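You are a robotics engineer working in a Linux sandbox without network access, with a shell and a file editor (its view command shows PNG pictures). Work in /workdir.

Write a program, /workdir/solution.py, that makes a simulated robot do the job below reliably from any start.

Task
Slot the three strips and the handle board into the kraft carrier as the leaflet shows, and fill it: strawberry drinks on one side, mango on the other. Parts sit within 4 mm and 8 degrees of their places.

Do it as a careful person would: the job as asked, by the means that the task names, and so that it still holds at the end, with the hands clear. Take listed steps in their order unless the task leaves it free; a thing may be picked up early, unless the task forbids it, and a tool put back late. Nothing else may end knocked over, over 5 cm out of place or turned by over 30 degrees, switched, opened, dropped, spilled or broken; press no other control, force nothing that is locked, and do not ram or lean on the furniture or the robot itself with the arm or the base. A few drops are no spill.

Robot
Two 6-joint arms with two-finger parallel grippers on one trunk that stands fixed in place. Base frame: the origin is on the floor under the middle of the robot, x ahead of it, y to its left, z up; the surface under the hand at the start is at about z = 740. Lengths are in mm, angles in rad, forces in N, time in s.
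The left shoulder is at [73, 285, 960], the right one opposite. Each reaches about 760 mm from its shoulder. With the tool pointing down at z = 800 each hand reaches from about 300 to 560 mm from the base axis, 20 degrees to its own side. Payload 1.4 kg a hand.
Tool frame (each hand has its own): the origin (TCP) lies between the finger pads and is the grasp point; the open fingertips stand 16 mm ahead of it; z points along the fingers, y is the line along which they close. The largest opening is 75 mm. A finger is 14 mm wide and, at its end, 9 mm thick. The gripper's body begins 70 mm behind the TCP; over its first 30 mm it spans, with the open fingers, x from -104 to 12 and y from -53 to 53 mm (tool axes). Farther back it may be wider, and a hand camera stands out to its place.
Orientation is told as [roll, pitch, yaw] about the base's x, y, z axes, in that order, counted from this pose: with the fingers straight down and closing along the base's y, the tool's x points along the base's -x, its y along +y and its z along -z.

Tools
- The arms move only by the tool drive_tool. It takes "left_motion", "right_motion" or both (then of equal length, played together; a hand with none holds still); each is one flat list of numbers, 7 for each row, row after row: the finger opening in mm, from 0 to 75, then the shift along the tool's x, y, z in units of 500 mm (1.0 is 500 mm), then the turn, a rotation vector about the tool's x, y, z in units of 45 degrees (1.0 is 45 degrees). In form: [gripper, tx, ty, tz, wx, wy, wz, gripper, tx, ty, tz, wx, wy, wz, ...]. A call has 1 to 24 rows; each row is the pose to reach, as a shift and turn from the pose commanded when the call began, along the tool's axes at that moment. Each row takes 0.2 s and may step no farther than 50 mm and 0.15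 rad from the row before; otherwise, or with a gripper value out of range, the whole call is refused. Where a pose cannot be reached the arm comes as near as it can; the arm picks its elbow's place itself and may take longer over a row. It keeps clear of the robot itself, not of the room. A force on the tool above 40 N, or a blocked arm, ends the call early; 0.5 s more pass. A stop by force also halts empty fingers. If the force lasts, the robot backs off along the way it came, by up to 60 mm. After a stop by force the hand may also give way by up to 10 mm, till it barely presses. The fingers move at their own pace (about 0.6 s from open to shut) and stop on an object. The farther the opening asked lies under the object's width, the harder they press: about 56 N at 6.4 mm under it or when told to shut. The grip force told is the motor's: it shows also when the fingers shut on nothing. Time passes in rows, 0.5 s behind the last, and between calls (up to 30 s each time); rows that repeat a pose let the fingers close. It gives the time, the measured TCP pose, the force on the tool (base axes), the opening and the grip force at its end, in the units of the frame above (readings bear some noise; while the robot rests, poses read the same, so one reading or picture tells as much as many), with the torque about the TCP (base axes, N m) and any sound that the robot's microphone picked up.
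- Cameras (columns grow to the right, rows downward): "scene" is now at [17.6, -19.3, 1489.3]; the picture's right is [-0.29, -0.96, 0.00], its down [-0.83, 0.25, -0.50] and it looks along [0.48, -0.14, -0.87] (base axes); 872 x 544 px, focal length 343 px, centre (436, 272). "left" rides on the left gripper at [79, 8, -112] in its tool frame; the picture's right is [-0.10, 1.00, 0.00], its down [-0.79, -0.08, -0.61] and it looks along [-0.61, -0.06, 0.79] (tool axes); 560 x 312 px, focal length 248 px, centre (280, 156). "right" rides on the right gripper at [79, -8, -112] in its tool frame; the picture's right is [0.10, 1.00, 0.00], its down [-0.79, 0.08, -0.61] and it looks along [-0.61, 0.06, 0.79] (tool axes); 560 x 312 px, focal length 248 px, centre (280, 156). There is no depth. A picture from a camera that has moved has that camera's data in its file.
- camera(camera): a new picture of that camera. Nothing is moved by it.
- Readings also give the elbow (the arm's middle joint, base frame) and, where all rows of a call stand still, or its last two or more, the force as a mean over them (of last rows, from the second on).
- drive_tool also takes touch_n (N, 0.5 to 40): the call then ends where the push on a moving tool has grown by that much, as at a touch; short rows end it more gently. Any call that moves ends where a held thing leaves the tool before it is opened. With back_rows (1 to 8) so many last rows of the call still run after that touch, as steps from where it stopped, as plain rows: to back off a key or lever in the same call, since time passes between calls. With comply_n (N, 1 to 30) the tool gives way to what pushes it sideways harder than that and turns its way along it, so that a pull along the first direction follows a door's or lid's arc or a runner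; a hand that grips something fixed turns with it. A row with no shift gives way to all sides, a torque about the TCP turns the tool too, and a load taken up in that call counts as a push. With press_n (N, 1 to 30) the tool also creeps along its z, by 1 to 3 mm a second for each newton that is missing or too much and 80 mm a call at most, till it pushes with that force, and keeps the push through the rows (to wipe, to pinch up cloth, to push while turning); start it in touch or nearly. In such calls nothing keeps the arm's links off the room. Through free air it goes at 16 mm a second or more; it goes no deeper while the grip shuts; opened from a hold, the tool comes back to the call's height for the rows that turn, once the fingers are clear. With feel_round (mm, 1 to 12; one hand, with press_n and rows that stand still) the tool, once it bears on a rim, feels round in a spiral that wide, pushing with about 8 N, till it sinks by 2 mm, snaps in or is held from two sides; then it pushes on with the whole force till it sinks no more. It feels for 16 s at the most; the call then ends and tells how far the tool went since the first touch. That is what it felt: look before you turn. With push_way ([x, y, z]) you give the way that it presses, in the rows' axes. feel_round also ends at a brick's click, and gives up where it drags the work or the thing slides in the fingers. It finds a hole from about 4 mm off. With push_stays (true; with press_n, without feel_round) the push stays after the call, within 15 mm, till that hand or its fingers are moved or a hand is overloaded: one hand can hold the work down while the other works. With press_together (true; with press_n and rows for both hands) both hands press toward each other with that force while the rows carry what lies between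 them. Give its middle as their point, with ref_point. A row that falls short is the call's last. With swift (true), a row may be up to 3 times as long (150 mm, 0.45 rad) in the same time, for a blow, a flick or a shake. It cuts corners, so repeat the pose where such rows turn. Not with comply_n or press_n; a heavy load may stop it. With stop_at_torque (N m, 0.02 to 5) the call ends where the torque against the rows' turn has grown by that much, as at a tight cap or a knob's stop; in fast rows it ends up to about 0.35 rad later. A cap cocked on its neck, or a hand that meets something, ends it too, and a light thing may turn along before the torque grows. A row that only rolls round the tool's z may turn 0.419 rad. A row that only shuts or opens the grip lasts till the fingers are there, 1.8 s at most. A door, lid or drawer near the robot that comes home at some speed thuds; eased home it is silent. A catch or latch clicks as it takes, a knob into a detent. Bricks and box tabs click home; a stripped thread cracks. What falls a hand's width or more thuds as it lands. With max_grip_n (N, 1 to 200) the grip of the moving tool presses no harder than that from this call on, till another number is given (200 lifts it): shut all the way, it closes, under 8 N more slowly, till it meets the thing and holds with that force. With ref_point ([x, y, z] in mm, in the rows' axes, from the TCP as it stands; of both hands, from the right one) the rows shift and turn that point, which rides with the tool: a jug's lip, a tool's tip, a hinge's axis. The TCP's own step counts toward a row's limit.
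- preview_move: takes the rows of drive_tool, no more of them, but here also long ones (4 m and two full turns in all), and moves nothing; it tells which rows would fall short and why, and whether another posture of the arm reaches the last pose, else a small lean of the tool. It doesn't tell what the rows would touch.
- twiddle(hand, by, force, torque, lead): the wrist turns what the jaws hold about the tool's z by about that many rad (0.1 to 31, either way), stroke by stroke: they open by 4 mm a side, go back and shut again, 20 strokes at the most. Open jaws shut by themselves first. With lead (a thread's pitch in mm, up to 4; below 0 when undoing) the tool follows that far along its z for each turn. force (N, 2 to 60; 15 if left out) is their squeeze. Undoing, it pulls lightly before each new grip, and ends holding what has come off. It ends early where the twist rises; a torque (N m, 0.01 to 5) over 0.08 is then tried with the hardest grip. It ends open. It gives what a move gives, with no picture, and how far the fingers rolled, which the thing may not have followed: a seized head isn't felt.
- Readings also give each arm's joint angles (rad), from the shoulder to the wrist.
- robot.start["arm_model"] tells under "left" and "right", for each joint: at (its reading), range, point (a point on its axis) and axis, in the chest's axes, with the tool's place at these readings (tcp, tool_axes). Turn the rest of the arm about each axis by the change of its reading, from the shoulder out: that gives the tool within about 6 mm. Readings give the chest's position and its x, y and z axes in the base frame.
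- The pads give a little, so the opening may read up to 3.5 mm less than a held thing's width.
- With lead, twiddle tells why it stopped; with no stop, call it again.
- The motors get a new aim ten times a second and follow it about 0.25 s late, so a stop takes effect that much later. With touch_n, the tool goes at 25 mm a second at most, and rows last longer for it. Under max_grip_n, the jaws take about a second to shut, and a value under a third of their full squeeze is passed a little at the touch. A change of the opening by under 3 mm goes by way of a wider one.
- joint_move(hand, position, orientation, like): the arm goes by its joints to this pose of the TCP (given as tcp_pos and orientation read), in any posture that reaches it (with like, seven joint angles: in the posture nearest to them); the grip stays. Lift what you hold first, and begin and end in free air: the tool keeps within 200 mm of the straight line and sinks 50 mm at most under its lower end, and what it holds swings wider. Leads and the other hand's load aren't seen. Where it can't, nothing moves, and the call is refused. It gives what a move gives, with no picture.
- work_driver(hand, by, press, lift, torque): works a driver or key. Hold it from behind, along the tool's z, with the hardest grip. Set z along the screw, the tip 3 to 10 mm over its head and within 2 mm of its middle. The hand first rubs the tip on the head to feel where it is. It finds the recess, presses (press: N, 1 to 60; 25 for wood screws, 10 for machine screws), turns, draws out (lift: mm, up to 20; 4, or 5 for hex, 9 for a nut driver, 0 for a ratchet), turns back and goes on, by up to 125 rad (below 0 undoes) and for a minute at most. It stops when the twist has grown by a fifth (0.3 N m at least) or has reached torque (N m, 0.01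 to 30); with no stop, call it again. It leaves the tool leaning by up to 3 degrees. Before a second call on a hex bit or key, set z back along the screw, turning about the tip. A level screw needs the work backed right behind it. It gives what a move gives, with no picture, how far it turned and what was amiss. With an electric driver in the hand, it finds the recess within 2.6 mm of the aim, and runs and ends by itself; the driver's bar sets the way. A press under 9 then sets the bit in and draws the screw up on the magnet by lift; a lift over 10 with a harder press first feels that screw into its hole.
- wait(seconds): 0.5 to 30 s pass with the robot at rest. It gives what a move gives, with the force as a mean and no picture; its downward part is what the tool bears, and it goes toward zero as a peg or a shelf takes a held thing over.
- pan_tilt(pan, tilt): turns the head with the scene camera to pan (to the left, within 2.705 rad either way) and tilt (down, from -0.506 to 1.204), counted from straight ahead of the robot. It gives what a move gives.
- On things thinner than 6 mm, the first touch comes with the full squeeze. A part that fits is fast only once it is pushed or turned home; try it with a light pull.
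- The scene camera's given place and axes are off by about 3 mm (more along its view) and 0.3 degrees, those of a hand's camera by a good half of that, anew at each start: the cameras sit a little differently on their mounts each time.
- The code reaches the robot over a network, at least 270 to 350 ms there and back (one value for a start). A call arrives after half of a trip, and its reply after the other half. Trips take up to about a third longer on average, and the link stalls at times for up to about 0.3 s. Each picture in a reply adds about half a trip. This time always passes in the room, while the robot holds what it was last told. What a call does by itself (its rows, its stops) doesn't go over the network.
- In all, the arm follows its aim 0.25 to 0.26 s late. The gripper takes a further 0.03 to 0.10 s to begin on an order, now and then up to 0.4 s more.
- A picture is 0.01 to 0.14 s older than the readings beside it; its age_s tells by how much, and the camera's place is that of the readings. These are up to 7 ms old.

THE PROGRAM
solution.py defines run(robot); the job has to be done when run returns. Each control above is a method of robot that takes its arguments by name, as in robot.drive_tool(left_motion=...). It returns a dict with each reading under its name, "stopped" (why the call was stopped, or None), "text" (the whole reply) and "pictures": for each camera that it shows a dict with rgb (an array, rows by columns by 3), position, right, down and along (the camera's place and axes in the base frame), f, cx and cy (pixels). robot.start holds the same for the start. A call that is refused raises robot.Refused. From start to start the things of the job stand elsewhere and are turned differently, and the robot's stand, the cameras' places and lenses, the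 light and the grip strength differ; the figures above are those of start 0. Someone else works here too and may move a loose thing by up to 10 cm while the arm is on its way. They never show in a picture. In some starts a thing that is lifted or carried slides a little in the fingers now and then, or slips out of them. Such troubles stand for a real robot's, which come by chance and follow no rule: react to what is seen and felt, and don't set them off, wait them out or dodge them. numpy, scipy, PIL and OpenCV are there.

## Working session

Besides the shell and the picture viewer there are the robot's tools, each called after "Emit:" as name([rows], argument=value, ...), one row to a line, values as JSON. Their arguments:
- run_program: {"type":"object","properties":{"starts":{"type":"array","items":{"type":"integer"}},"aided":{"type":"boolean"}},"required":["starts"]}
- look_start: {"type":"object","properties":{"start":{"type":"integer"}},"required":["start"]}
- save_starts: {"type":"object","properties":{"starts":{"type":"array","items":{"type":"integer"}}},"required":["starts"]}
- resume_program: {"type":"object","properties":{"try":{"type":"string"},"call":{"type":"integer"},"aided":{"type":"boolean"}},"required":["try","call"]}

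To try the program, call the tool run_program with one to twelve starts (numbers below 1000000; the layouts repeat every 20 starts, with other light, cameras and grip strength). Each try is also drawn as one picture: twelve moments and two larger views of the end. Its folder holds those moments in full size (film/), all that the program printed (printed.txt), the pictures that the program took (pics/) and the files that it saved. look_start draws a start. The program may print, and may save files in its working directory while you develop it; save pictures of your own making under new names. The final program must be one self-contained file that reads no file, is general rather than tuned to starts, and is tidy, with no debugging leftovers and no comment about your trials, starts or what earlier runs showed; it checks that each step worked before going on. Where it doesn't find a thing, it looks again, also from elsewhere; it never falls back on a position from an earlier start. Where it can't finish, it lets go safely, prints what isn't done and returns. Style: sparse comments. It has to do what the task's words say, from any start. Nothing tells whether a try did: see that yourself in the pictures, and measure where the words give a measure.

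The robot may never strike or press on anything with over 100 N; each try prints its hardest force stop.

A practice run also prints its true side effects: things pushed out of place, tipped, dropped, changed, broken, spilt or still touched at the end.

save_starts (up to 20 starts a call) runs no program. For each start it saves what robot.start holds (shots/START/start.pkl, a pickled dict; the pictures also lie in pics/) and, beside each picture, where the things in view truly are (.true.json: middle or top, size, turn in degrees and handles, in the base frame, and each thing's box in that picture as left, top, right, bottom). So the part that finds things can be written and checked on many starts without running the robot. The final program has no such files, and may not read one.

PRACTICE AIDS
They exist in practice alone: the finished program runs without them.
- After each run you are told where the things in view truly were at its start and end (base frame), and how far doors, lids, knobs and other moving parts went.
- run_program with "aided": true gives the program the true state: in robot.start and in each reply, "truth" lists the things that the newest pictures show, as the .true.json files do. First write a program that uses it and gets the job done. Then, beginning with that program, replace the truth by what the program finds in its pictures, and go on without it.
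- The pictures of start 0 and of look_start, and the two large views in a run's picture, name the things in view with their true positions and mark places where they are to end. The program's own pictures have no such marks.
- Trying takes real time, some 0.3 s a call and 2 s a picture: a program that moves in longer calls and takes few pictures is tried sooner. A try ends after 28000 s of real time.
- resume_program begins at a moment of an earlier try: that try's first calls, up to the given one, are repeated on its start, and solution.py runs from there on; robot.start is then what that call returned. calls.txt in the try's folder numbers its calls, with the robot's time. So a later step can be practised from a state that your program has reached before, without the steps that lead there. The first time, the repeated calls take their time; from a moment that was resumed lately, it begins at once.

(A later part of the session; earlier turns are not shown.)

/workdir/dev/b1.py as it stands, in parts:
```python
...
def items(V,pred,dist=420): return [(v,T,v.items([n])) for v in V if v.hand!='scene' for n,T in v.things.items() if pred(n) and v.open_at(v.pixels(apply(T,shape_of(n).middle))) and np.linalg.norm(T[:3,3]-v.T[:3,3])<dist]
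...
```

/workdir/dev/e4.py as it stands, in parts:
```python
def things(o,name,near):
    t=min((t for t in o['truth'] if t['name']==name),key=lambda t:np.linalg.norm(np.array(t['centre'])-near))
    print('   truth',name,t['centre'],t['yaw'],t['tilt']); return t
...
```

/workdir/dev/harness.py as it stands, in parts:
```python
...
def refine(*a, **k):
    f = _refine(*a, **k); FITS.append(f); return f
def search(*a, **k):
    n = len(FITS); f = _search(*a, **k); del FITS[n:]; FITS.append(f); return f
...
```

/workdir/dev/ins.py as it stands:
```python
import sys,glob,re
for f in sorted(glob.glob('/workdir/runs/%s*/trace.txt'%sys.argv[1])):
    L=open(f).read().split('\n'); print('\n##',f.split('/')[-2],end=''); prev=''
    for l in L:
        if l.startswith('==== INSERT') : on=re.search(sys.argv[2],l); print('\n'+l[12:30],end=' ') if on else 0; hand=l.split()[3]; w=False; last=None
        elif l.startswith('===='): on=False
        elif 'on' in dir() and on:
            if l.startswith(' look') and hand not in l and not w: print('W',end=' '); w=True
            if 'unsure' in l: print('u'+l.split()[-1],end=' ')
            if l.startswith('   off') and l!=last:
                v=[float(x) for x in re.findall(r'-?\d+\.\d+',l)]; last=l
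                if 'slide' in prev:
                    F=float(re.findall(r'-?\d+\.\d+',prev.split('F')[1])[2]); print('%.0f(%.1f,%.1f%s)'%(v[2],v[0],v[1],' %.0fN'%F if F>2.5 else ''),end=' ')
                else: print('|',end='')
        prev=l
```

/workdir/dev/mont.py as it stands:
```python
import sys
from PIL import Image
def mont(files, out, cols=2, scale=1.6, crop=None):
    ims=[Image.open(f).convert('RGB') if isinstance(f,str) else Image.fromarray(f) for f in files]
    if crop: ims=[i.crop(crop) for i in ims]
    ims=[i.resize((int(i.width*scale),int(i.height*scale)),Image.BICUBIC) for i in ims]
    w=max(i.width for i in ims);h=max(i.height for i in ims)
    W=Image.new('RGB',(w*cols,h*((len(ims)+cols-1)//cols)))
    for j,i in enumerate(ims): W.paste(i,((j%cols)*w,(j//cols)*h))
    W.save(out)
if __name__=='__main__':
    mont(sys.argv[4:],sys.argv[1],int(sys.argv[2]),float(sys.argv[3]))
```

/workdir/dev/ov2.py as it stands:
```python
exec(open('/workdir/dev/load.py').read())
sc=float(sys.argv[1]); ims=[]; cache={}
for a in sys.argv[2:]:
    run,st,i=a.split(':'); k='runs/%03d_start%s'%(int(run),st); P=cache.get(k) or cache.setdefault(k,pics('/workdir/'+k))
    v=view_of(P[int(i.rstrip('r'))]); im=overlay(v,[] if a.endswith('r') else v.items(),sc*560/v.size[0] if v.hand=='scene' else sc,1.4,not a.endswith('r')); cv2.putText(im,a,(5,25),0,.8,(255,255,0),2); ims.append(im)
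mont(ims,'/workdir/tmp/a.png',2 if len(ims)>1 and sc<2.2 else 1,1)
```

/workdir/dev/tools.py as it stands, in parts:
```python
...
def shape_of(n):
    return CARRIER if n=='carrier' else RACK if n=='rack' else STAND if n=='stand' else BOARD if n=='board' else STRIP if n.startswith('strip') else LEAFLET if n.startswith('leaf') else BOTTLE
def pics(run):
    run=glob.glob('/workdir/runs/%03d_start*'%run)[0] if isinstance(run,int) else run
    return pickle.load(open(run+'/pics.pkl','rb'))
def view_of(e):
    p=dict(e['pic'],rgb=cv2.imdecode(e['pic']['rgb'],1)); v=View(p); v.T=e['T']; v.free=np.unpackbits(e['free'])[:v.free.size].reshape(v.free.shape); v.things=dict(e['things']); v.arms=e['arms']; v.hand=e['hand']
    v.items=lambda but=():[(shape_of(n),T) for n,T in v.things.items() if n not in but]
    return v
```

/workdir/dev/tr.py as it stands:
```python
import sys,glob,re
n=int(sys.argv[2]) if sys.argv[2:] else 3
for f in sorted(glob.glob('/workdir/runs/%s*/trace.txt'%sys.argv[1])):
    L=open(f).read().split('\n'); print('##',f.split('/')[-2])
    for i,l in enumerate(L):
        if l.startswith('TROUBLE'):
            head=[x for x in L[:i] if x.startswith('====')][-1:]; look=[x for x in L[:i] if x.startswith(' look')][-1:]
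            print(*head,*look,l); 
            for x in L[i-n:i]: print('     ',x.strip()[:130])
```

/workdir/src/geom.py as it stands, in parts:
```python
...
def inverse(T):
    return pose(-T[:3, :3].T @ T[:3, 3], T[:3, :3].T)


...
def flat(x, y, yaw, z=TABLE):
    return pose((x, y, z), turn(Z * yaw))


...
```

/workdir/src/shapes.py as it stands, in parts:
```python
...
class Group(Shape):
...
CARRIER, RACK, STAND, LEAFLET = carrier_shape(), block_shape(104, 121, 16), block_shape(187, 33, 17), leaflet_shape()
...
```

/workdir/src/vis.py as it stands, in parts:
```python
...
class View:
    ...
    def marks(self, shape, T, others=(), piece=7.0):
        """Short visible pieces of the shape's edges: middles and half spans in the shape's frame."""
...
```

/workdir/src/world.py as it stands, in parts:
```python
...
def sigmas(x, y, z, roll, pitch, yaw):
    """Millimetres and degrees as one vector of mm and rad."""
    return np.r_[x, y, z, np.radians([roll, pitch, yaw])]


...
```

```bash
cd /workdir && python dev/tr.py 015 3 | cut -c1-170; cat dev/load.py dev/tools.py; python dev/ov2.py 1.7 15:6:75 15:7:26 15:8:104 15:8:69
```

```text
## 015_start0
## 015_start4
==== INSERT strip0 right [-43.   0.   4.]  look 22 left call 64 TROUBLE a part is not in its place
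      strip0 FAIL 0.37/46
      carrier ok 0.61/179 0.62/180 [6.00 -0.40 -0.00 | 0.0 -0.0 0.1]
      strip0 FAIL 0.42/43 0.46/43
==== INSERT strip1 left [0. 0. 4.]  look 28 left call 82 TROUBLE the right arm was stopped on its way
      strip1 ok 0.68/53 0.69/55 [0.18 -0.03 -0.04 | -0.0 -0.1 0.1]
      slide left [ 373.5 -107.6  850. ] err [ 2.7  1.6 -0.2] 0.5° F [-1.9, 1.7, 0.1] w 1.3
      !! 85 None ['right hand out of reach, approached as far as the arm can: row 1 (row 1: the arm would meet the other arm; short by 4
==== INSERT strip2 left [43.  0.  4.]  look 70 right call 186 TROUBLE a part would not go in
      carrier ok 0.84/119 [-0.01 0.13 -0.00 | -0.0 0.0 -0.0]
      strip2 ok 0.63/56 0.65/55 [-0.07 0.01 0.05 | 0.0 0.2 0.0]
      strip2 ok 0.80/57 [0.02 -0.02 -0.18 | -0.0 -0.2 -0.0]
## 015_start6
==== INSERT s1 left [-21.5 -22.    4. ]  look 63 left call 239 TROUBLE a part would not go in
      board ok 0.75/79 [0.02 -0.23 0.03 | 0.0 0.0 -0.0]
      carrier ok 0.73/297 0.73/296 [-0.09 0.00 -0.05 | 0.0 0.0 0.1]
      s1 ok 0.88/77 [0.05 -0.07 -0.07 | -0.1 -0.0 -0.0]
==== INSERT s2 right [ 21.5 -22.    4. ]  look 75 right call 283 TROUBLE a thing is not where it was
      strip2 FAIL 0.55/29
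      board FAIL 0.32/116
      carrier FAIL 0.50/435 0.53/436
==== INSERT s2 right [ 21.5 -22.    4. ]  look 78 right call 290 TROUBLE a thing is not where it was
      strip2 FAIL 0.51/29
      board FAIL 0.37/119
      carrier FAIL 0.50/444 0.53/446
==== INSERT s2 right [ 21.5 -22.    4. ]  look 81 right call 297 TROUBLE a thing is not where it was
      strip2 FAIL 0.47/27
      board FAIL 0.42/107
      carrier FAIL 0.51/442 0.54/439
==== INSERT s2 right [ 21.5 -22.    4. ]  look 84 right call 304 TROUBLE a thing is not where it was
      strip2 FAIL 0.48/30
      board FAIL 0.38/117
      carrier FAIL 0.50/441 0.54/446
==== INSERT s2 right [ 21.5 -22.    4. ]  look 88 right call 317 TROUBLE a thing is not where it was
      strip2 FAIL 0.53/28
      board FAIL 0.39/141
      carrier FAIL 0.50/461 0.53/455
## 015_start7
==== INSERT strip2 left [43.  0.  4.]  look 26 left call 88 TROUBLE a thing is not where it was
      strip0 FAIL 0.51/45
      strip1 FAIL 0.46/42
      carrier FAIL 0.51/222 0.52/222
==== INSERT strip2 left [43.  0.  4.]  look 32 right call 103 TROUBLE a thing is not where it was
      strip0 FAIL 0.56/67
      strip1 FAIL 0.46/60
      carrier FAIL 0.50/326 0.50/323
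==== INSERT strip2 left [43.  0.  4.]  look 35 left call 112 TROUBLE a thing is not where it was
      strip0 FAIL 0.50/45
      strip1 FAIL 0.48/41
      carrier FAIL 0.52/222 0.52/225
==== INSERT strip2 left [43.  0.  4.]  look 41 right call 126 TROUBLE a thing is not where it was
      strip0 FAIL 0.61/70
      strip1 FAIL 0.52/62
      carrier FAIL 0.48/330 0.48/326
==== INSERT strip2 left [43.  0.  4.]  look 44 left call 136 TROUBLE a thing is not where it was
      strip0 FAIL 0.51/44
      strip1 FAIL 0.49/42
      carrier FAIL 0.52/219 0.52/221
==== INSERT strip2 left [43.  0.  4.]  look 47 left call 144 TROUBLE a thing is not where it was
      strip0 FAIL 0.52/46
      strip1 FAIL 0.51/45
      carrier FAIL 0.51/225 0.52/227
## 015_start8
==== INSERT m2 right [65.2 22.   4. ]  look 69 right call 258 TROUBLE a thing is not where it was
      strip2 none 0.74/10
      board FAIL 0.56/151
      carrier FAIL 0.46/267 0.58/239
==== INSERT m1 left [-21.5  22.    4. ]  look 101 right call 372 TROUBLE a thing is not where it was
      strip2 none 0.00/0
      board FAIL 0.53/116
      carrier FAIL 0.52/322 0.54/323
==== INSERT m1 left [-21.5  22.    4. ]  look 104 left call 381 TROUBLE a thing is not where it was
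      strip2 none 0.00/0
      board FAIL 0.58/110
      carrier FAIL 0.46/267 0.47/266
==== INSERT m1 left [-21.5  22.    4. ]  look 107 left call 389 TROUBLE a thing is not where it was
      strip2 none 0.00/0
      board FAIL 0.61/103
      carrier FAIL 0.48/261 0.49/262
==== INSERT m1 left [-21.5  22.    4. ]  look 110 left call 397 TROUBLE a thing is not where it was
      strip2 none 0.00/0
      board FAIL 0.54/121
      carrier FAIL 0.48/284 0.49/284
==== INSERT m1 left [-21.5  22.    4. ]  look 113 left call 405 TROUBLE a thing is not where it was
      strip2 none 0.00/0
      board FAIL 0.53/122
      carrier FAIL 0.48/283 0.49/286
## 015_start9
==== INSERT m1 right [21.5 22.   4. ]  look 89 right call 324 TROUBLE a part slipped out of the fingers
      CHECKPOINT 324 time None cpu 135
      ==== INSERT m1 right [21.5 22.   4. ]
      !! 325 stopped in row 11 (right hand): the held thing left the tool; the commanded pose is now the measured one []
==== INSERT m1 right [21.5 22.   4. ]  look 91 scene call 332 TROUBLE a mango drink is not to be seen
      rack ok 0.77/51 [0.01 -0.34 -0.24 | -0.0 -0.0 0.2]
      stand ok 0.88/48 [0.98 -0.38 -0.11 | -0.0 -0.0 0.1]
      CHECKPOINT 332 time None cpu 139
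==== INSERT m1 right [21.5 22.   4. ]  look 93 scene call 334 TROUBLE a mango drink is not to be seen
      rack ok 0.78/51 [-0.02 0.01 -0.19 | -0.0 -0.0 0.0]
      stand ok 0.88/48 [0.29 0.00 -0.09 | -0.0 -0.0 -0.0]
      CHECKPOINT 334 time None cpu 143
==== INSERT m1 right [21.5 22.   4. ]  look 95 scene call 336 TROUBLE a mango drink is not to be seen
      rack ok 0.78/51 [-0.04 0.05 -0.16 | -0.0 -0.0 0.0]
      stand ok 0.88/48 [0.03 0.04 -0.07 | -0.0 -0.0 0.0]
      CHECKPOINT 336 time None cpu 146
==== INSERT m1 right [21.5 22.   4. ]  look 97 scene call 338 TROUBLE a mango drink is not to be seen
      rack ok 0.78/51 [-0.03 0.05 -0.14 | -0.0 -0.0 -0.0]
      stand ok 0.88/48 [0.03 0.05 -0.07 | -0.0 -0.0 -0.0]
      CHECKPOINT 338 time None cpu 149
==== INSERT m1 right [21.5 22.   4. ]  look 99 scene call 340 TROUBLE a mango drink is not to be seen
      rack ok 0.80/51 [-0.05 0.05 -0.12 | -0.0 -0.0 0.0]
      stand ok 0.88/48 [0.03 0.05 -0.07 | -0.0 -0.0 -0.0]
      CHECKPOINT 340 time None cpu 153
import os
for f in 'head geom chain vis shapes world arm find table job'.split():
    if os.path.exists(f'/workdir/src/{f}.py'): exec(compile(open(f'/workdir/src/{f}.py').read(),f,'exec'))
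exec(open('/workdir/dev/tools.py').read())
import sys,time,pickle,glob,json; sys.path.insert(0,'/workdir/dev')
from mont import mont
def rectify(view,T,xr,yr,sc=6,grid=10,gain=1.0):
    xs=np.arange(xr[0],xr[1],1/sc);ys=np.arange(yr[1],yr[0],-1/sc)
    P=np.stack([*np.meshgrid(xs,ys),np.zeros((len(ys),len(xs)))],-1)
    U=view.pixels(apply(T,P)).astype(np.float32)
    im=cv2.remap(view.rgb,U[...,0],U[...,1],cv2.INTER_CUBIC)
    im=np.clip(255*(im/255.)**(1/gain),0,255).astype(np.uint8)
    for x in np.arange(np.ceil(xr[0]/grid)*grid,xr[1],grid):
        cv2.putText(im,'%d'%x,(int((x-xr[0])*sc)-10,12),0,.4,(0,255,255))
        for y in np.arange(np.ceil(yr[0]/grid)*grid,yr[1],grid):
            cv2.drawMarker(im,(int(round((x-xr[0])*sc)),int(round((yr[1]-y)*sc))),(0,0,255),cv2.MARKER_CROSS,7)
            cv2.putText(im,'%d'%y,(2,int((yr[1]-y)*sc)+4),0,.4,(0,255,255))
    return im
def overlay(view,items,sc=3,gain=1.0,mask=False):
    im=cv2.resize(view.rgb,None,fx=sc,fy=sc,interpolation=cv2.INTER_CUBIC)
    im=np.clip(255*(im/255.)**(1/gain),0,255).astype(np.uint8)
    if mask:
        m=cv2.resize(view.free,None,fx=sc,fy=sc,interpolation=cv2.INTER_NEAREST); im[cv2.morphologyEx(m,cv2.MORPH_GRADIENT,np.ones((2,2)))>0]=(255,0,0)
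    for k,(shape,T) in enumerate(items):
        mid,half=view.marks(shape,T,[b for j,b in enumerate(items) if j!=k])
        for a,b in zip(view.pixels(apply(T,mid-half*.6)),view.pixels(apply(T,mid+half*.6))):
            cv2.line(im,tuple(np.int32(((a+.5)*sc-.5)*16)),tuple(np.int32(((b+.5)*sc-.5)*16)),(0,0,255) if shape is not CARRIER else (255,0,255),1,cv2.LINE_AA,4)
    return im
np.set_printoptions(suppress=True,precision=2,linewidth=170)
XZ=pose((0,0,0),turn(X*np.pi/2))
SH={'kraft drinks carrier':CARRIER,'cross strip':STRIP,'handle board':BOARD,'strawberry drink':BOTTLE,'mango drink':BOTTLE}
def truths(T):
    return [(SH[t['name']],flat(t['centre'][0],t['centre'][1],np.radians(t['yaw']),t['foot_top_z'][0])) for t in T if t['name'] in SH]
def shape_of(n):
    return CARRIER if n=='carrier' else RACK if n=='rack' else STAND if n=='stand' else BOARD if n=='board' else STRIP if n.startswith('strip') else LEAFLET if n.startswith('leaf') else BOTTLE
def pics(run):
    run=glob.glob('/workdir/runs/%03d_start*'%run)[0] if isinstance(run,int) else run
    return pickle.load(open(run+'/pics.pkl','rb'))
def view_of(e):
    p=dict(e['pic'],rgb=cv2.imdecode(e['pic']['rgb'],1)); v=View(p); v.T=e['T']; v.free=np.unpackbits(e['free'])[:v.free.size].reshape(v.free.shape); v.things=dict(e['things']); v.arms=e['arms']; v.hand=e['hand']
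    v.items=lambda but=():[(shape_of(n),T) for n,T in v.things.items() if n not in but]
    return v
```

View /workdir/tmp/a.png

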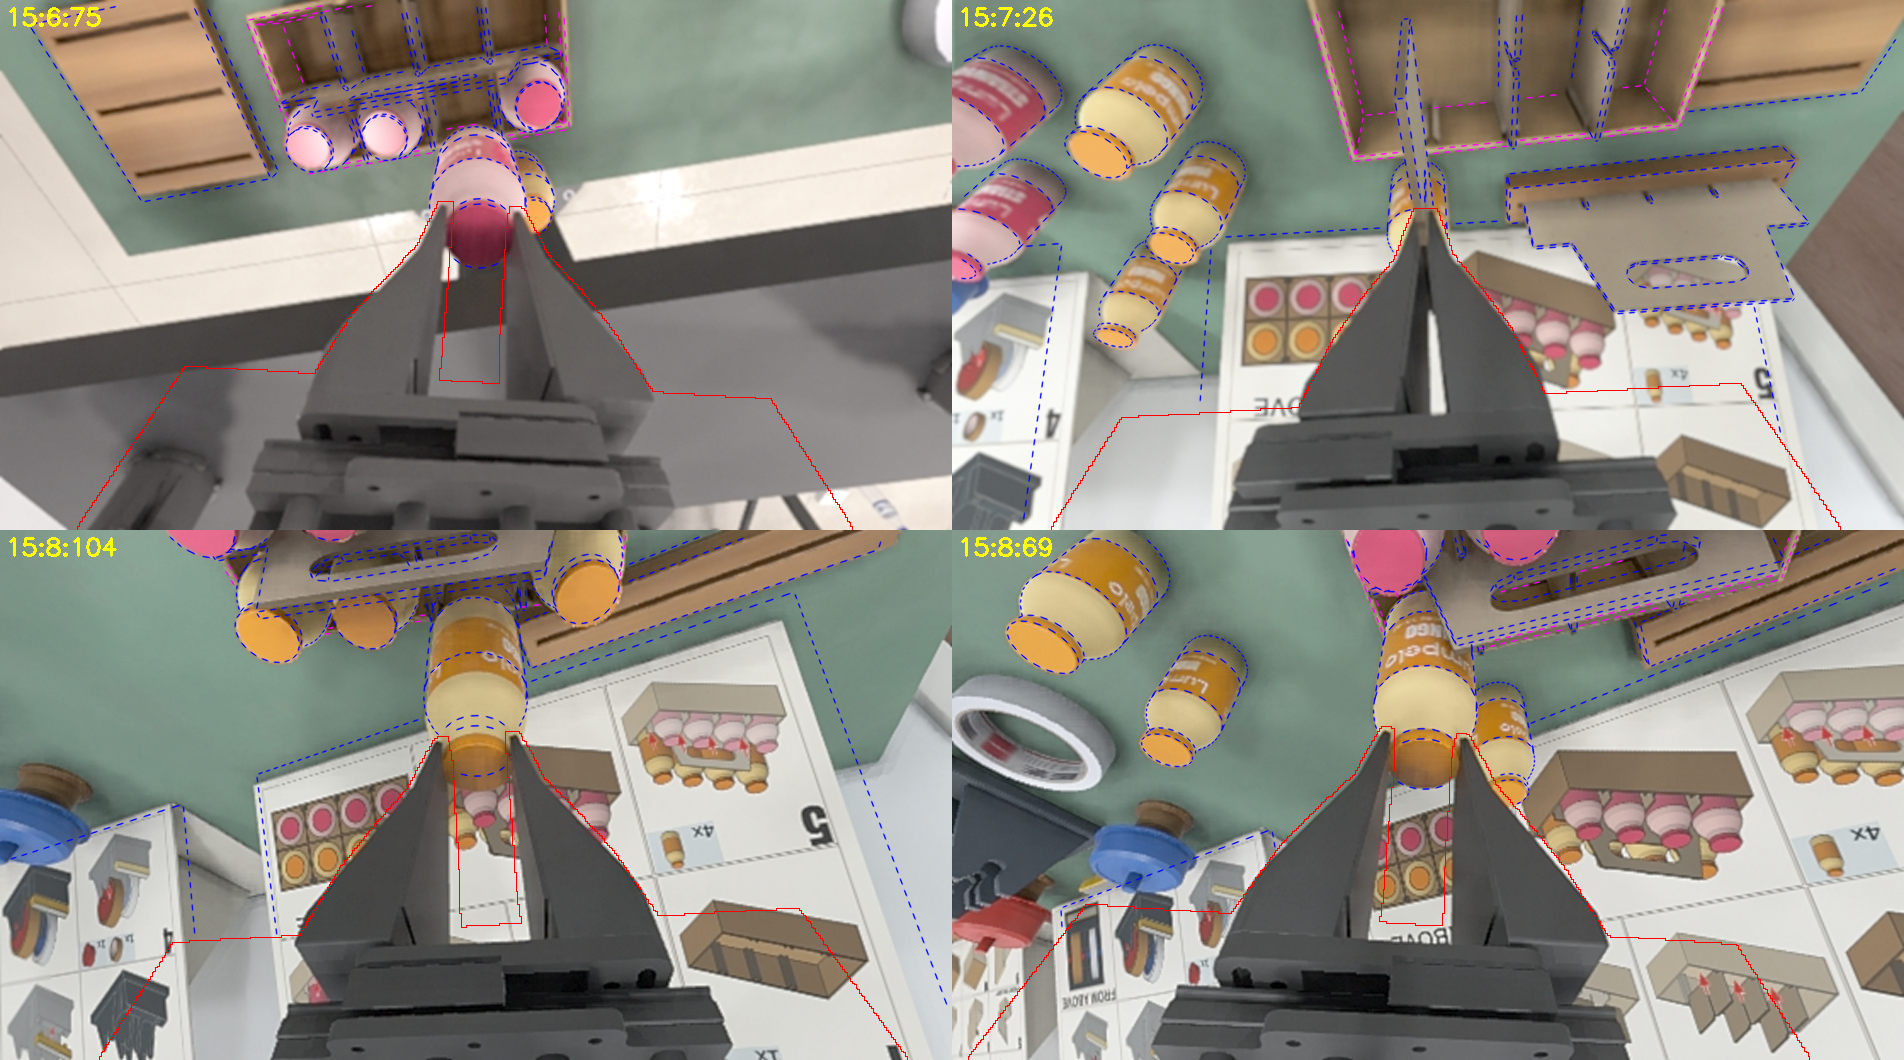

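```bash
cd /workdir && cat > dev/q1.py <<'EOF'
exec(open('/workdir/dev/load.py').read())
rng=np.random.default_rng(0); rows=[]
for run in sorted(glob.glob('/workdir/runs/015_*')):
    P=pics(run)
    for i,e in enumerate(P):
        if e['hand']=='scene' or i%3: continue
        v=view_of(e)
        if 'carrier' not in v.things: continue
        C=v.things['carrier']; back=inverse(C)
        ins=[n for n,T in v.things.items() if n!='carrier' and abs((back@T)[2,3]-4)<3 and (np.abs((back@T)[:2,3])<(80,40)).all()]
        sh=Group([(CARRIER,np.eye(4))]+[(shape_of(n),back@v.things[n]) for n in ins]); oth=v.items(['carrier']+ins)
        if len(v.marks(sh,C,oth)[0])<35: continue
        root=np.diag(sigmas(2,2,2,.5,.5,.5))
        f=search(v,sh,C,root,oth); g=refine(v,CARRIER,f.T,f.T,root/4,v.items(['carrier']),(2,))
        w=[]
        for d in (12,25,43,80):
            a=rng.uniform(0,6.28); T=C@flat(d*np.cos(a),d*np.sin(a),rng.normal()*d/400,0)
            w.append(search(v,sh,T,root,oth))
        rows.append([f.share,f.count,g.share,g.count]+[x.share if x.count>=35 else 0 for x in w])
    R=np.array(rows); print(run[-10:],len(R))
np.set_printoptions(precision=2)
print(np.percentile(R[:,0],[0,2,10,50,90])); print(np.percentile(R[:,2],[0,2,10,50,90]))
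for k in range(4,8): print(np.percentile(R[:,k],[50,75,90,98,100]))
EOF
time python dev/q1.py; python dev/ins.py 015 . | cut -c1-260
```

```text
015_start0 28
015_start4 65
015_start6 92
015_start7 102
015_start8 131
015_start9 156
[0.52 0.54 0.64 0.73 0.82]
[0.   0.65 0.69 0.79 0.86]
[0.57 0.66 0.74 0.77 0.82]
[0.24 0.3  0.36 0.47 0.52]
[0.21 0.26 0.31 0.41 0.44]
[0.17 0.22 0.26 0.3  0.36]

## 015_start0
strip0 left [-43.  W ||42(0.2,-0.2) 33(1.1,0.2) 12(-0.1,0.3) -0(1.4,-0.1 4N) 
strip1 left [0. 0. W |45(2.2,-2.1 4N) 42(1.1,-0.9) 33(0.3,0.4) 14(0.7,-0.2) 1(0.3,-0.9) 
strip2 left [43.   W ||41(0.9,-1.1) 33(0.2,-0.8) 14(1.2,-1.6) 0(0.5,-2.0) 
board left [0. 0.  W ||42(-0.3,-0.6) 31(-0.3,-0.2) 22(-0.3,-0.5) 12(-0.3,-0.5) 0(0.3,0.1) 
s2 right [ 65.2 -2 u1.01 |49(0.5,-0.4) 38(0.1,-0.3) 21(0.6,-0.4) 1(1.5,-0.7) 
s1 right [-65.2 -2 u0.99 |48(-0.5,0.0) 39(0.1,1.6) 22(-0.4,1.1) 1(-1.0,1.1) 
s0 right [-21.5 -2 u1.06 |48(-0.5,0.3) 38(1.0,0.7) 20(0.4,-0.6) -0(1.2,0.2) 
s3 right [ 21.5 -2 u1.04 |48(0.3,-0.6) 39(0.2,-0.4) 20(0.2,-0.4) 0(-0.0,0.7) 
m0 right [65.2 22. u1.07 |48(-2.0,1.1) 38(-0.3,0.2) 21(1.0,-0.4) 0(-0.0,-0.0) 
m3 right [-65.2  2 W |46(-1.2,-0.6) 38(-0.4,-0.5) 19(-0.6,-0.2) -1(-0.4,-0.2 3N) 
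m1 right [21.5 22. u1.13 |47(-0.5,-0.5) 38(0.2,0.7) 20(0.1,0.1) -1(0.4,0.1) 
m2 right [-21.5  2 u1.12 ||49(0.6,-0.2) 36(-1.0,0.3) 19(-1.0,-0.6) -0(0.5,-0.1) W 
## 015_start4
strip0 right [-43. W ||45(0.4,0.8) 45(0.4,0.7) |39(-0.7,-1.8) 38(-0.6,-1.6) 38(-0.6,-1.8) ||39(-0.2,-1.2) 30(-1.8,-4.2) 9(-0.8,-4.9) 2(-1.9,-5.5 5N) 
strip1 left [0. 0. W 
strip1 left [0. 0. W ||38(-3.0,-0.4) 26(-5.2,0.1) 8(-4.9,0.6) -0(-5.9,0.7 6N) 
strip2 left [43.   W |49(0.1,0.0) 48(0.1,0.0) |48(0.9,-0.3) 48(0.9,-0.3) ||49(-0.9,0.7) |48(-0.5,1.5) 48(-0.5,1.5) ||||51(0.6,1.4) 
strip2 left [43.   W |40(0.1,-0.3) 36(0.6,0.8) 33(-0.1,-0.4) 11(-1.1,0.6) 0(-2.1,0.4) 
board right [0. 0. W ||41(0.6,-0.7) 31(-0.2,-0.6) 21(-0.9,-0.3) 11(-0.8,-0.7) -0(-0.7,-0.5 5N) 
s3 right [-65.2 -2 u1.08 ||49(0.5,0.1) 39(1.0,0.1) 21(1.4,0.1) 2(0.5,0.1) 2(0.4,-0.3) 
s0 right [ 65.2 -2 u1.08 |48(1.0,-0.3) 38(0.9,0.6) 21(1.6,-0.5) -0(1.3,0.7) 
s1 right [-21.5 -2 u0.99 ||49(0.2,0.8) 37(0.0,0.9) 22(0.0,-0.3) 0(0.1,-0.8) 
s2 right [ 21.5 -2 u1.02 |48(0.0,0.2) 38(0.2,-0.1) 21(0.3,-0.3) -0(0.6,-0.6) 
m2 right [-65.2  2 u1.11 |49(0.1,0.9) 38(-1.2,1.3) 20(-0.1,0.1) 0(1.0,1.0) 
m0 right [65.2 22. u1.09 |48(-0.8,-1.8) 38(0.9,-0.8) 21(-0.7,-0.5) -0(-1.2,-0.0) 
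m1 right [21.5 22. u1.00 ||50(0.5,-0.2) 40(0.3,-0.8) 22(0.2,0.5) -1(1.0,-2.0) 
m3 right [-21.5  2 u1.02 ||47(-0.7,-1.4) 38(-0.8,-0.7) 19(-1.3,-1.1) -1(0.3,-1.1) W 
## 015_start6
strip0 left [-43.  W |40(-0.4,0.2) 32(0.1,-0.1) 12(-0.4,0.3) 0(-0.5,0.2 4N) 
strip1 left [0. 0. W |40(0.2,-0.9) 33(1.0,-0.8) 14(1.5,-2.2) 0(1.9,-1.5 3N) 
strip2 left [43.   W |39(-1.0,-0.2) 31(-0.6,0.4) 12(-0.5,0.1) 0(-0.9,-0.7 4N) 
board left [0. 0.  W |40(-0.9,-0.3) 30(-1.1,-0.8) 20(-0.8,-0.7) 10(-1.1,-1.1) -0(-1.2,-1.1 5N) 
s0 left [-65.2 -22 u1.06 ||48(0.5,-0.2) 39(1.0,-0.6) 21(-0.2,-0.5) -0(-0.8,-0.6) 
s3 right [ 65.2 -2 u1.22 W |50(1.4,-0.0) 40(1.3,-0.1) 22(1.9,-0.2) 1(0.7,1.3) 
s1 left [-21.5 -22 u1.03 |49(0.3,-1.4) 40(-0.1,-1.1) 22(-0.2,-0.4) 7(-0.0,-2.2 7N) 7(-0.6,-2.5 6N) |49(0.4,-0.4) 38(1.0,0.3) 20(0.7,-0.2) 8(0.2,-2.7 5N) 7(-0.1,-2.9 7N) |48(-0.4,-0.3) 37(-0.5,0.6) 21(0.5,-0.4) 8(-0.0,-2.8 7N) 7(-0.4,-3.0 7N) |49(0.7,1.1) 39(0.
s1 left [-21.5 -22 u1.06 ||49(-0.2,-0.9) 38(-0.0,-0.3) 21(-0.9,-1.6) 8(-1.3,-3.6 11N) 8(-1.4,-3.5 8N) |48(0.3,0.6) 38(0.3,0.8) 21(-0.1,0.6) 8(1.3,-2.0 7N) 7(1.0,-1.8 7N) 
s2 right [ 21.5 -2 W 
s2 right [ 21.5 -2 W 
s2 right [ 21.5 -2 W 
s2 right [ 21.5 -2 W 
s2 right [ 21.5 -2 u0.96 W 
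## 015_start7
strip0 left [-43.  W |44(0.8,-2.6 4N) 44(1.2,-2.5 6N) |39(-1.0,0.8) 29(-0.5,1.0) 12(-1.2,-0.3) -1(-1.4,1.3 4N) 
strip1 left [0. 0. W |38(0.1,0.1) 32(0.5,-0.5) 11(0.6,-0.7) -1(0.7,-1.2 5N) 
strip2 left [43.   W 
strip2 left [43.   W 
strip2 left [43.   W 
strip2 left [43.   W 
strip2 left [43.   W 
strip2 left [43.   W 
## 015_start8
strip0 left [-43.  W |41(-0.7,-0.1) 31(-1.8,0.7) 12(-1.6,0.0) 1(-1.3,0.7 4N) 
strip1 left [0. 0. W ||43(0.6,-0.1) 33(0.2,-0.0) 12(-0.7,-0.2) 1(0.0,0.5) 
strip2 left [43.   W |39(-0.3,0.2) 30(-1.3,0.0) 10(-1.2,0.4) 0(-0.6,0.2 4N) 
board left [0. 0.  W ||40(-0.5,-1.5) 30(-0.5,-0.9) 22(-0.5,-0.3) 12(-0.4,-0.7) 0(0.1,0.2) 
s0 right [ 65.2 -2 u0.92 |47(-1.0,0.4) 35(-1.7,-0.6) 20(-1.5,0.9) 1(-0.4,-1.4) 
s2 left [-65.2 -22 u0.98 |48(0.5,-1.3) 38(0.6,-0.3) 20(1.0,-2.2) -0(1.4,-0.7) 
s3 left [ 21.5 -22 u1.00 ||49(-0.2,-0.1) 39(0.5,-1.4) 21(1.6,-1.4) 0(1.2,-0.9) 
s1 right [-21.5 -2 u1.05 |49(0.6,1.1) 39(0.2,0.7) 21(0.3,0.7) 0(-0.2,0.7) 
m2 right [65.2 22. u1.20 W 
m2 right [65.2 22. u1.20 |50(0.9,0.3) 38(1.4,0.7) 20(1.9,0.9) -0(0.4,0.9) 
m3 right [-65.2  2 W |49(-1.8,0.4) 39(0.8,-1.2) 22(0.8,-0.2) 0(0.7,-0.1) 
m0 right [21.5 22. u1.18 |45(0.0,-1.5) 37(0.2,-2.0) 19(-0.7,-2.1) 0(-0.4,-0.5) 
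m1 left [-21.5  22 u1.26 W 
m1 left [-21.5  22 W 
m1 left [-21.5  22 W 
m1 left [-21.5  22 W 
m1 left [-21.5  22 W 
## 015_start9
strip0 left [-43.  W |41(0.1,0.2) 32(0.1,0.2) 13(0.5,0.1) 0(0.0,0.3) 
strip1 left [0. 0. W |41(0.3,-0.3) 33(0.4,0.4) 13(0.8,-0.4) -0(1.1,-0.4) 
strip2 left [43.   W |42(0.4,-0.8) 33(0.2,-0.5) 14(0.3,-0.7) 0(0.2,-0.5) 
board left [0. 0.  W ||39(-1.1,-2.0) 29(-1.7,-1.2) 20(-0.7,-1.4) 10(-1.1,-1.5) -0(-1.0,-1.9 3N) 
s0 left [-65.2 -22 u1.05 |47(-1.0,0.5) 38(-0.7,1.3) 19(-1.8,1.3) -0(-0.3,1.0) 
s3 right [ 65.2 -2 u1.02 |50(-0.1,0.3) 39(-0.9,0.8) 22(-0.1,-2.0) 1(-0.0,-0.4) 
s2 right [ 21.5 -2 u1.04 |47(-0.3,1.5) 38(0.6,1.3) 21(-0.4,1.9) 2(-0.0,1.5) 
s1 left [-21.5 -22 u1.04 ||49(-0.8,-1.4) 40(-1.4,-1.3) 20(-0.1,-0.4) 2(-0.5,-1.4) 0(-0.7,-1.5) 
m2 left [65.2 22.  u1.23 W |48(0.3,-0.5) 39(0.6,-0.9) 22(0.6,-0.8) 1(0.6,-0.6) 
m3 right [-65.2  2 W ||49(0.1,0.3) 40(-0.2,-0.0) 22(0.1,-0.8) 1(1.4,0.7) 
m0 right [-21.5  2 u1.20 |48(-0.2,1.6) 38(0.1,1.6) 20(0.2,1.6) 2(0.9,0.6) -0(-0.1,1.1) 
m1 right [21.5 22. W 
real	4m33.790s
user	4m28.049s
sys	0m3.213s
```

```bash
cd /workdir && grep -n "INSERT s1" -A42 runs/015_start6/trace.txt | grep -v "strip\|  s[03] " | head -50 | cut -c1-150; python dev/ov2.py 1.7 15:6:54 15:6:55 15:6:73 15:6:74
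```

```text
508:==== INSERT s1 left [-21.5 -22.    4. ]
509- travel left [274.   69.2 945.7] yaw -0 tilt 28 miss 1.4
510- look 53 left call 190
511-     locate ok 0.76/472 [-0.06 -0.29 -0.30 | 0.1 -0.1 0.0]
515-     board ok 0.76/47 [-0.90 0.58 0.96 | 0.1 0.0 0.1]
516-     carrier ok 0.70/164 0.70/164 [-0.29 0.06 -0.13 | -0.0 -0.0 0.0]
517-     s1 ok 0.81/77 [0.02 -0.06 -0.05 | 0.0 -0.1 -0.0]
518-  slide left [280.1  69.5 897.7] err [0.4 1.9 1.4] 0.5° F [0.1, -0.5, -0.8] w 23.1
519-   unsure 1.03
520-  slide left [284.1  69.5 891.7] err [-0.5  0.8 -0.2] 0.6° F [-0.4, -0.5, -0.3] w 23.1
521-  slide left [284.1  69.5 891.7] err [ 0.2  0.1 -1.4] 0.3° F [-0.3, -1.4, -0.8] w 23.1
522- look 54 left call 194
526-     board ok 0.73/79 [-0.16 -0.31 0.19 | 0.0 0.1 -0.1]
527-     carrier ok 0.68/299 0.68/298 [-0.13 -0.14 0.11 | 0.0 0.0 -0.1]
528-     s1 ok 0.88/77 [-0.01 0.06 0.08 | -0.0 -0.0 -0.0]
529-   off [1.58 -0.92 57.87 | -0.3 -0.1 0.1]
530-  slide left [283.9  69.5 880.6] err [ 1.  -0.1  1.4] 0.4° F [0.1, -0.8, 0.6] w 23.1
531-   off [0.28 -1.44 49.47 | -0.3 0.0 0.3]
532-  slide left [283.9  69.5 870.6] err [ 0.5 -0.3  1.8] 0.4° F [0.6, 0.7, -0.2] w 23.1
533-   off [-0.13 -1.10 39.88 | -0.3 0.0 0.1]
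534-  slide left [283.8  69.5 852.6] err [-0.2 -0.2  1.5] 0.4° F [0.1, -0.9, -0.2] w 23.1
535-   off [-0.19 -0.40 21.56 | -0.3 -0.0 0.2]
536-  slide left [283.7  69.5 831.6] err [ 1.1 -0.6  8. ] 0.7° F [-2.7, 1.6, 6.7] w 23.1
537-   off [-0.02 -2.20 7.04 | -0.6 -0.1 -0.2]
538-  slide left [283.7  69.5 831.6] err [ 1.2 -1.   8. ] 0.7° F [-0.7, 1.0, 5.9] w 23.1
539-   off [-0.55 -2.54 7.07 | -0.7 0.1 0.1]
540-   off [-0.55 -2.54 7.07 | -0.7 0.1 0.1]
541-   off [-0.55 -2.54 7.07 | -0.7 0.1 0.1]
542-  slide left [284.9  68.5 891.6] err [0.3 0.1 0.4] 0.2° F [-0.6, 0.0, -2.2] w 23.1
543- look 55 left call 201
547-     board ok 0.74/79 [-0.07 -0.14 0.14 | 0.1 0.1 -0.1]
548-     carrier ok 0.67/287 0.67/287 [-0.08 -0.05 -0.02 | -0.0 -0.0 -0.1]
549-     s1 ok 0.88/77 [0.08 -0.02 0.06 | -0.2 -0.1 -0.0]
550-  slide left [283.9  69.5 891.6] err [ 1.  -0.5  1.7] 0.2° F [-1.0, 1.5, -1.2] w 23.1
--
682:==== INSERT s1 left [-21.5 -22.    4. ]
683- travel left [275.5  69.2 945.7] yaw -0 tilt 27 miss 2.6
684- look 66 left call 247
685-     locate ok 0.78/503 [-0.23 -0.03 -0.34 | 0.1 -0.1 -0.0]
689-     board ok 0.77/53 [-1.43 1.30 0.80 | 0.1 0.1 0.1]
690-     carrier ok 0.72/185 0.72/186 [-0.13 0.27 -0.37 | -0.0 -0.0 0.0]
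691-     s1 ok 0.81/77 [0.04 -0.10 -0.09 | -0.0 -0.0 -0.0]
692-  slide left [282.   69.6 897.7] err [-0.7  0.8  0.8] 0.5° F [0.0, 0.1, 0.4] w 23.1
693-   unsure 1.06
694-  slide left [285.9  69.6 891.6] err [0.8 0.3 0.7] 0.2° F [-1.6, 0.1, 0.1] w 23.1
695- look 67 left call 250
699-     board ok 0.76/82 [0.10 -0.30 -0.01 | -0.0 0.0 -0.1]
700-     carrier ok 0.74/294 0.73/294 [-0.06 -0.03 -0.03 | 0.0 0.0 0.0]
701-     s1 ok 0.88/77 [0.01 0.00 0.02 | -0.0 -0.0 -0.0]
702-   off [2.84 -1.10 59.71 | -0.3 -0.3 0.1]
```

View /workdir/tmp/a.png

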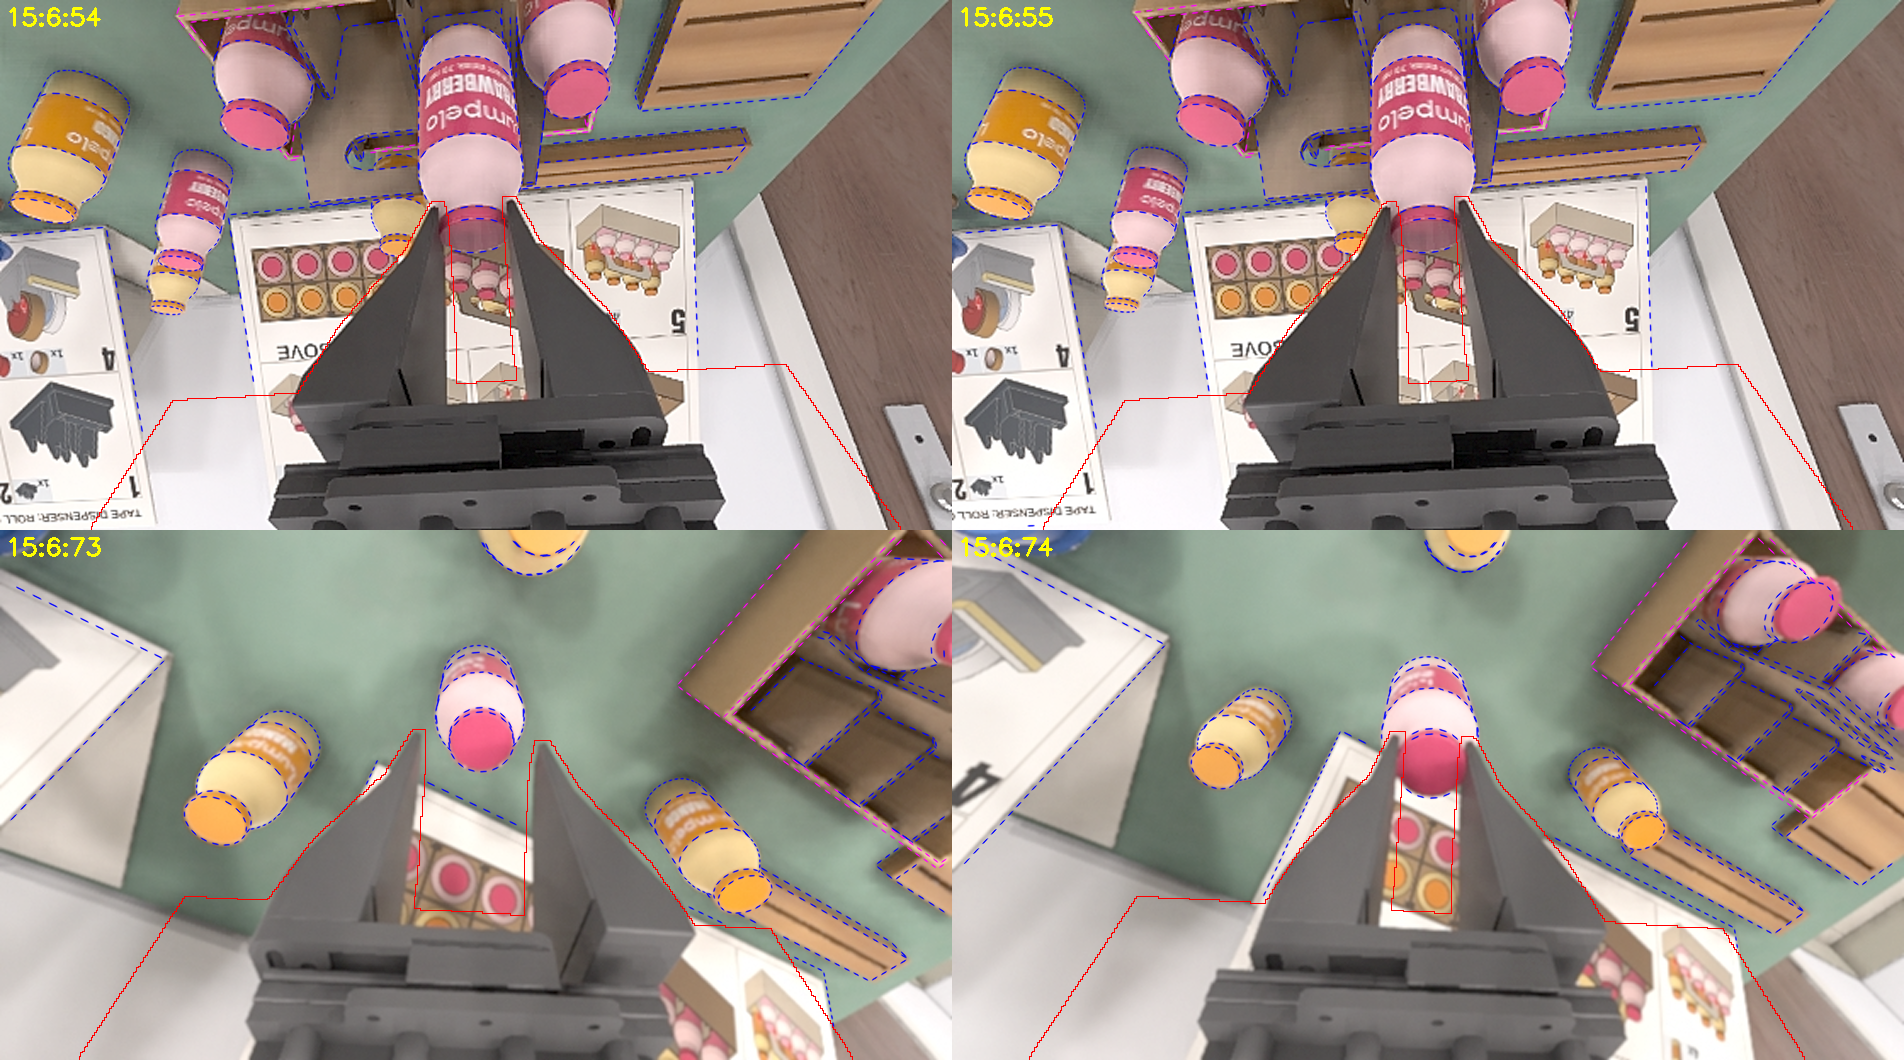

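```bash
cd /workdir && sed -n 194,200p runs/015_start6/calls.txt | cut -c1-200; ls runs/015_start6/*.pkl | tr '\n' ' '; cat dev/e8.py; cat dev/e7.py
```

```text
194 399.2 s camera
195 401.8 s drive_tool
196 403.5 s drive_tool
197 405.3 s drive_tool
198 407.4 s drive_tool
199 408.9 s drive_tool
200 411.3 s drive_tool
runs/015_start6/joints.pkl runs/015_start6/pics.pkl runs/015_start6/state104.pkl runs/015_start6/state11.pkl runs/015_start6/state122.pkl runs/015_start6/state132.pkl runs/015_start6/state149.pkl runs/015_start6/state161.pkl runs/015_start6/state178.pkl runs/015_start6/state188.pkl runs/015_start6/state23.pkl runs/015_start6/state244.pkl runs/015_start6/state270.pkl runs/015_start6/state278.pkl runs/015_start6/state287.pkl runs/015_start6/state294.pkl runs/015_start6/state301.pkl runs/015_start6/state308.pkl runs/015_start6/state40.pkl runs/015_start6/state48.pkl runs/015_start6/state69.pkl runs/015_start6/state77.pkl runs/015_start6/state95.pkl def run(robot):
    job=Job(Spy(robot)); job.survey(); arm=job.arms[0]; out=[]
    for T in (hand_pose((243,-200,930),np.radians(-72),np.radians(42)),hand_pose((292,14,930),np.radians(-90),np.radians(10))):
        job.travel(arm,T); a0=arm.aim.copy()
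        for j in (1,2,3):
            rec=[]
            for d in list(range(4,41,4))+list(range(36,-41,-4))+list(range(-36,1,4)):
                a=a0+np.eye(6)[j]*d*1e-3; arm.send(a[None]); o=arm.robot.last
                rec.append((d,arm.read-a0,np.array(o['left_joint angles'])[arm.chain.used]-a0))
            out.append((j,rec))
    pickle.dump(out,open('steps.pkl','wb'))
    job.travel(arm,hand_pose((300,0,950),-.2,.7)); 
    def pv(Ts):
        back=inverse(arm.chain.forward(arm.aim)); rows=[[30,*unstep(back@T)/np.repeat([500,np.pi/4],3)] for T in Ts]
        return robot.preview_move(left_motion=np.ravel(rows).tolist())['text']
    for x in (240,270,300,315,330):
        say(x,pv([hand_pose((x,0,z),0,.7) for z in range(950,790,-7)])[:330])
    for y in (0,100,200):
        say('y',y,pv([hand_pose((x,y,960),0,.7) for x in range(330,100,-10)])[:330])
    for z in (810,850,):
        say('z',z,pv([hand_pose((300,0,930),0,.0)]+[hand_pose((x,0,z),0,.0) for x in range(300,160,-7)])[:330])
before(Job,'next_move',lambda j: checkpoint(j))
before(Job,'move',lambda j,p,a,G,seat: say('==== MOVE',name(j,p),a.hand,p.T[:3,3],'->',seat[:3,3]))
def run(robot):
    job=Job(Spy(robot))
    try:
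        if not job.calibrated:
            job.survey()
            for arm in job.arms[::-1]: job.calibrate(arm)
        while (m:=job.next_move()): job.move(*m)
        for arm in job.arms: job.park(arm)
        job.look()
    except Trouble as e:
        print('TROUBLE',e); say('TROUBLE',e); job.look()
    finally: finish(job)
```

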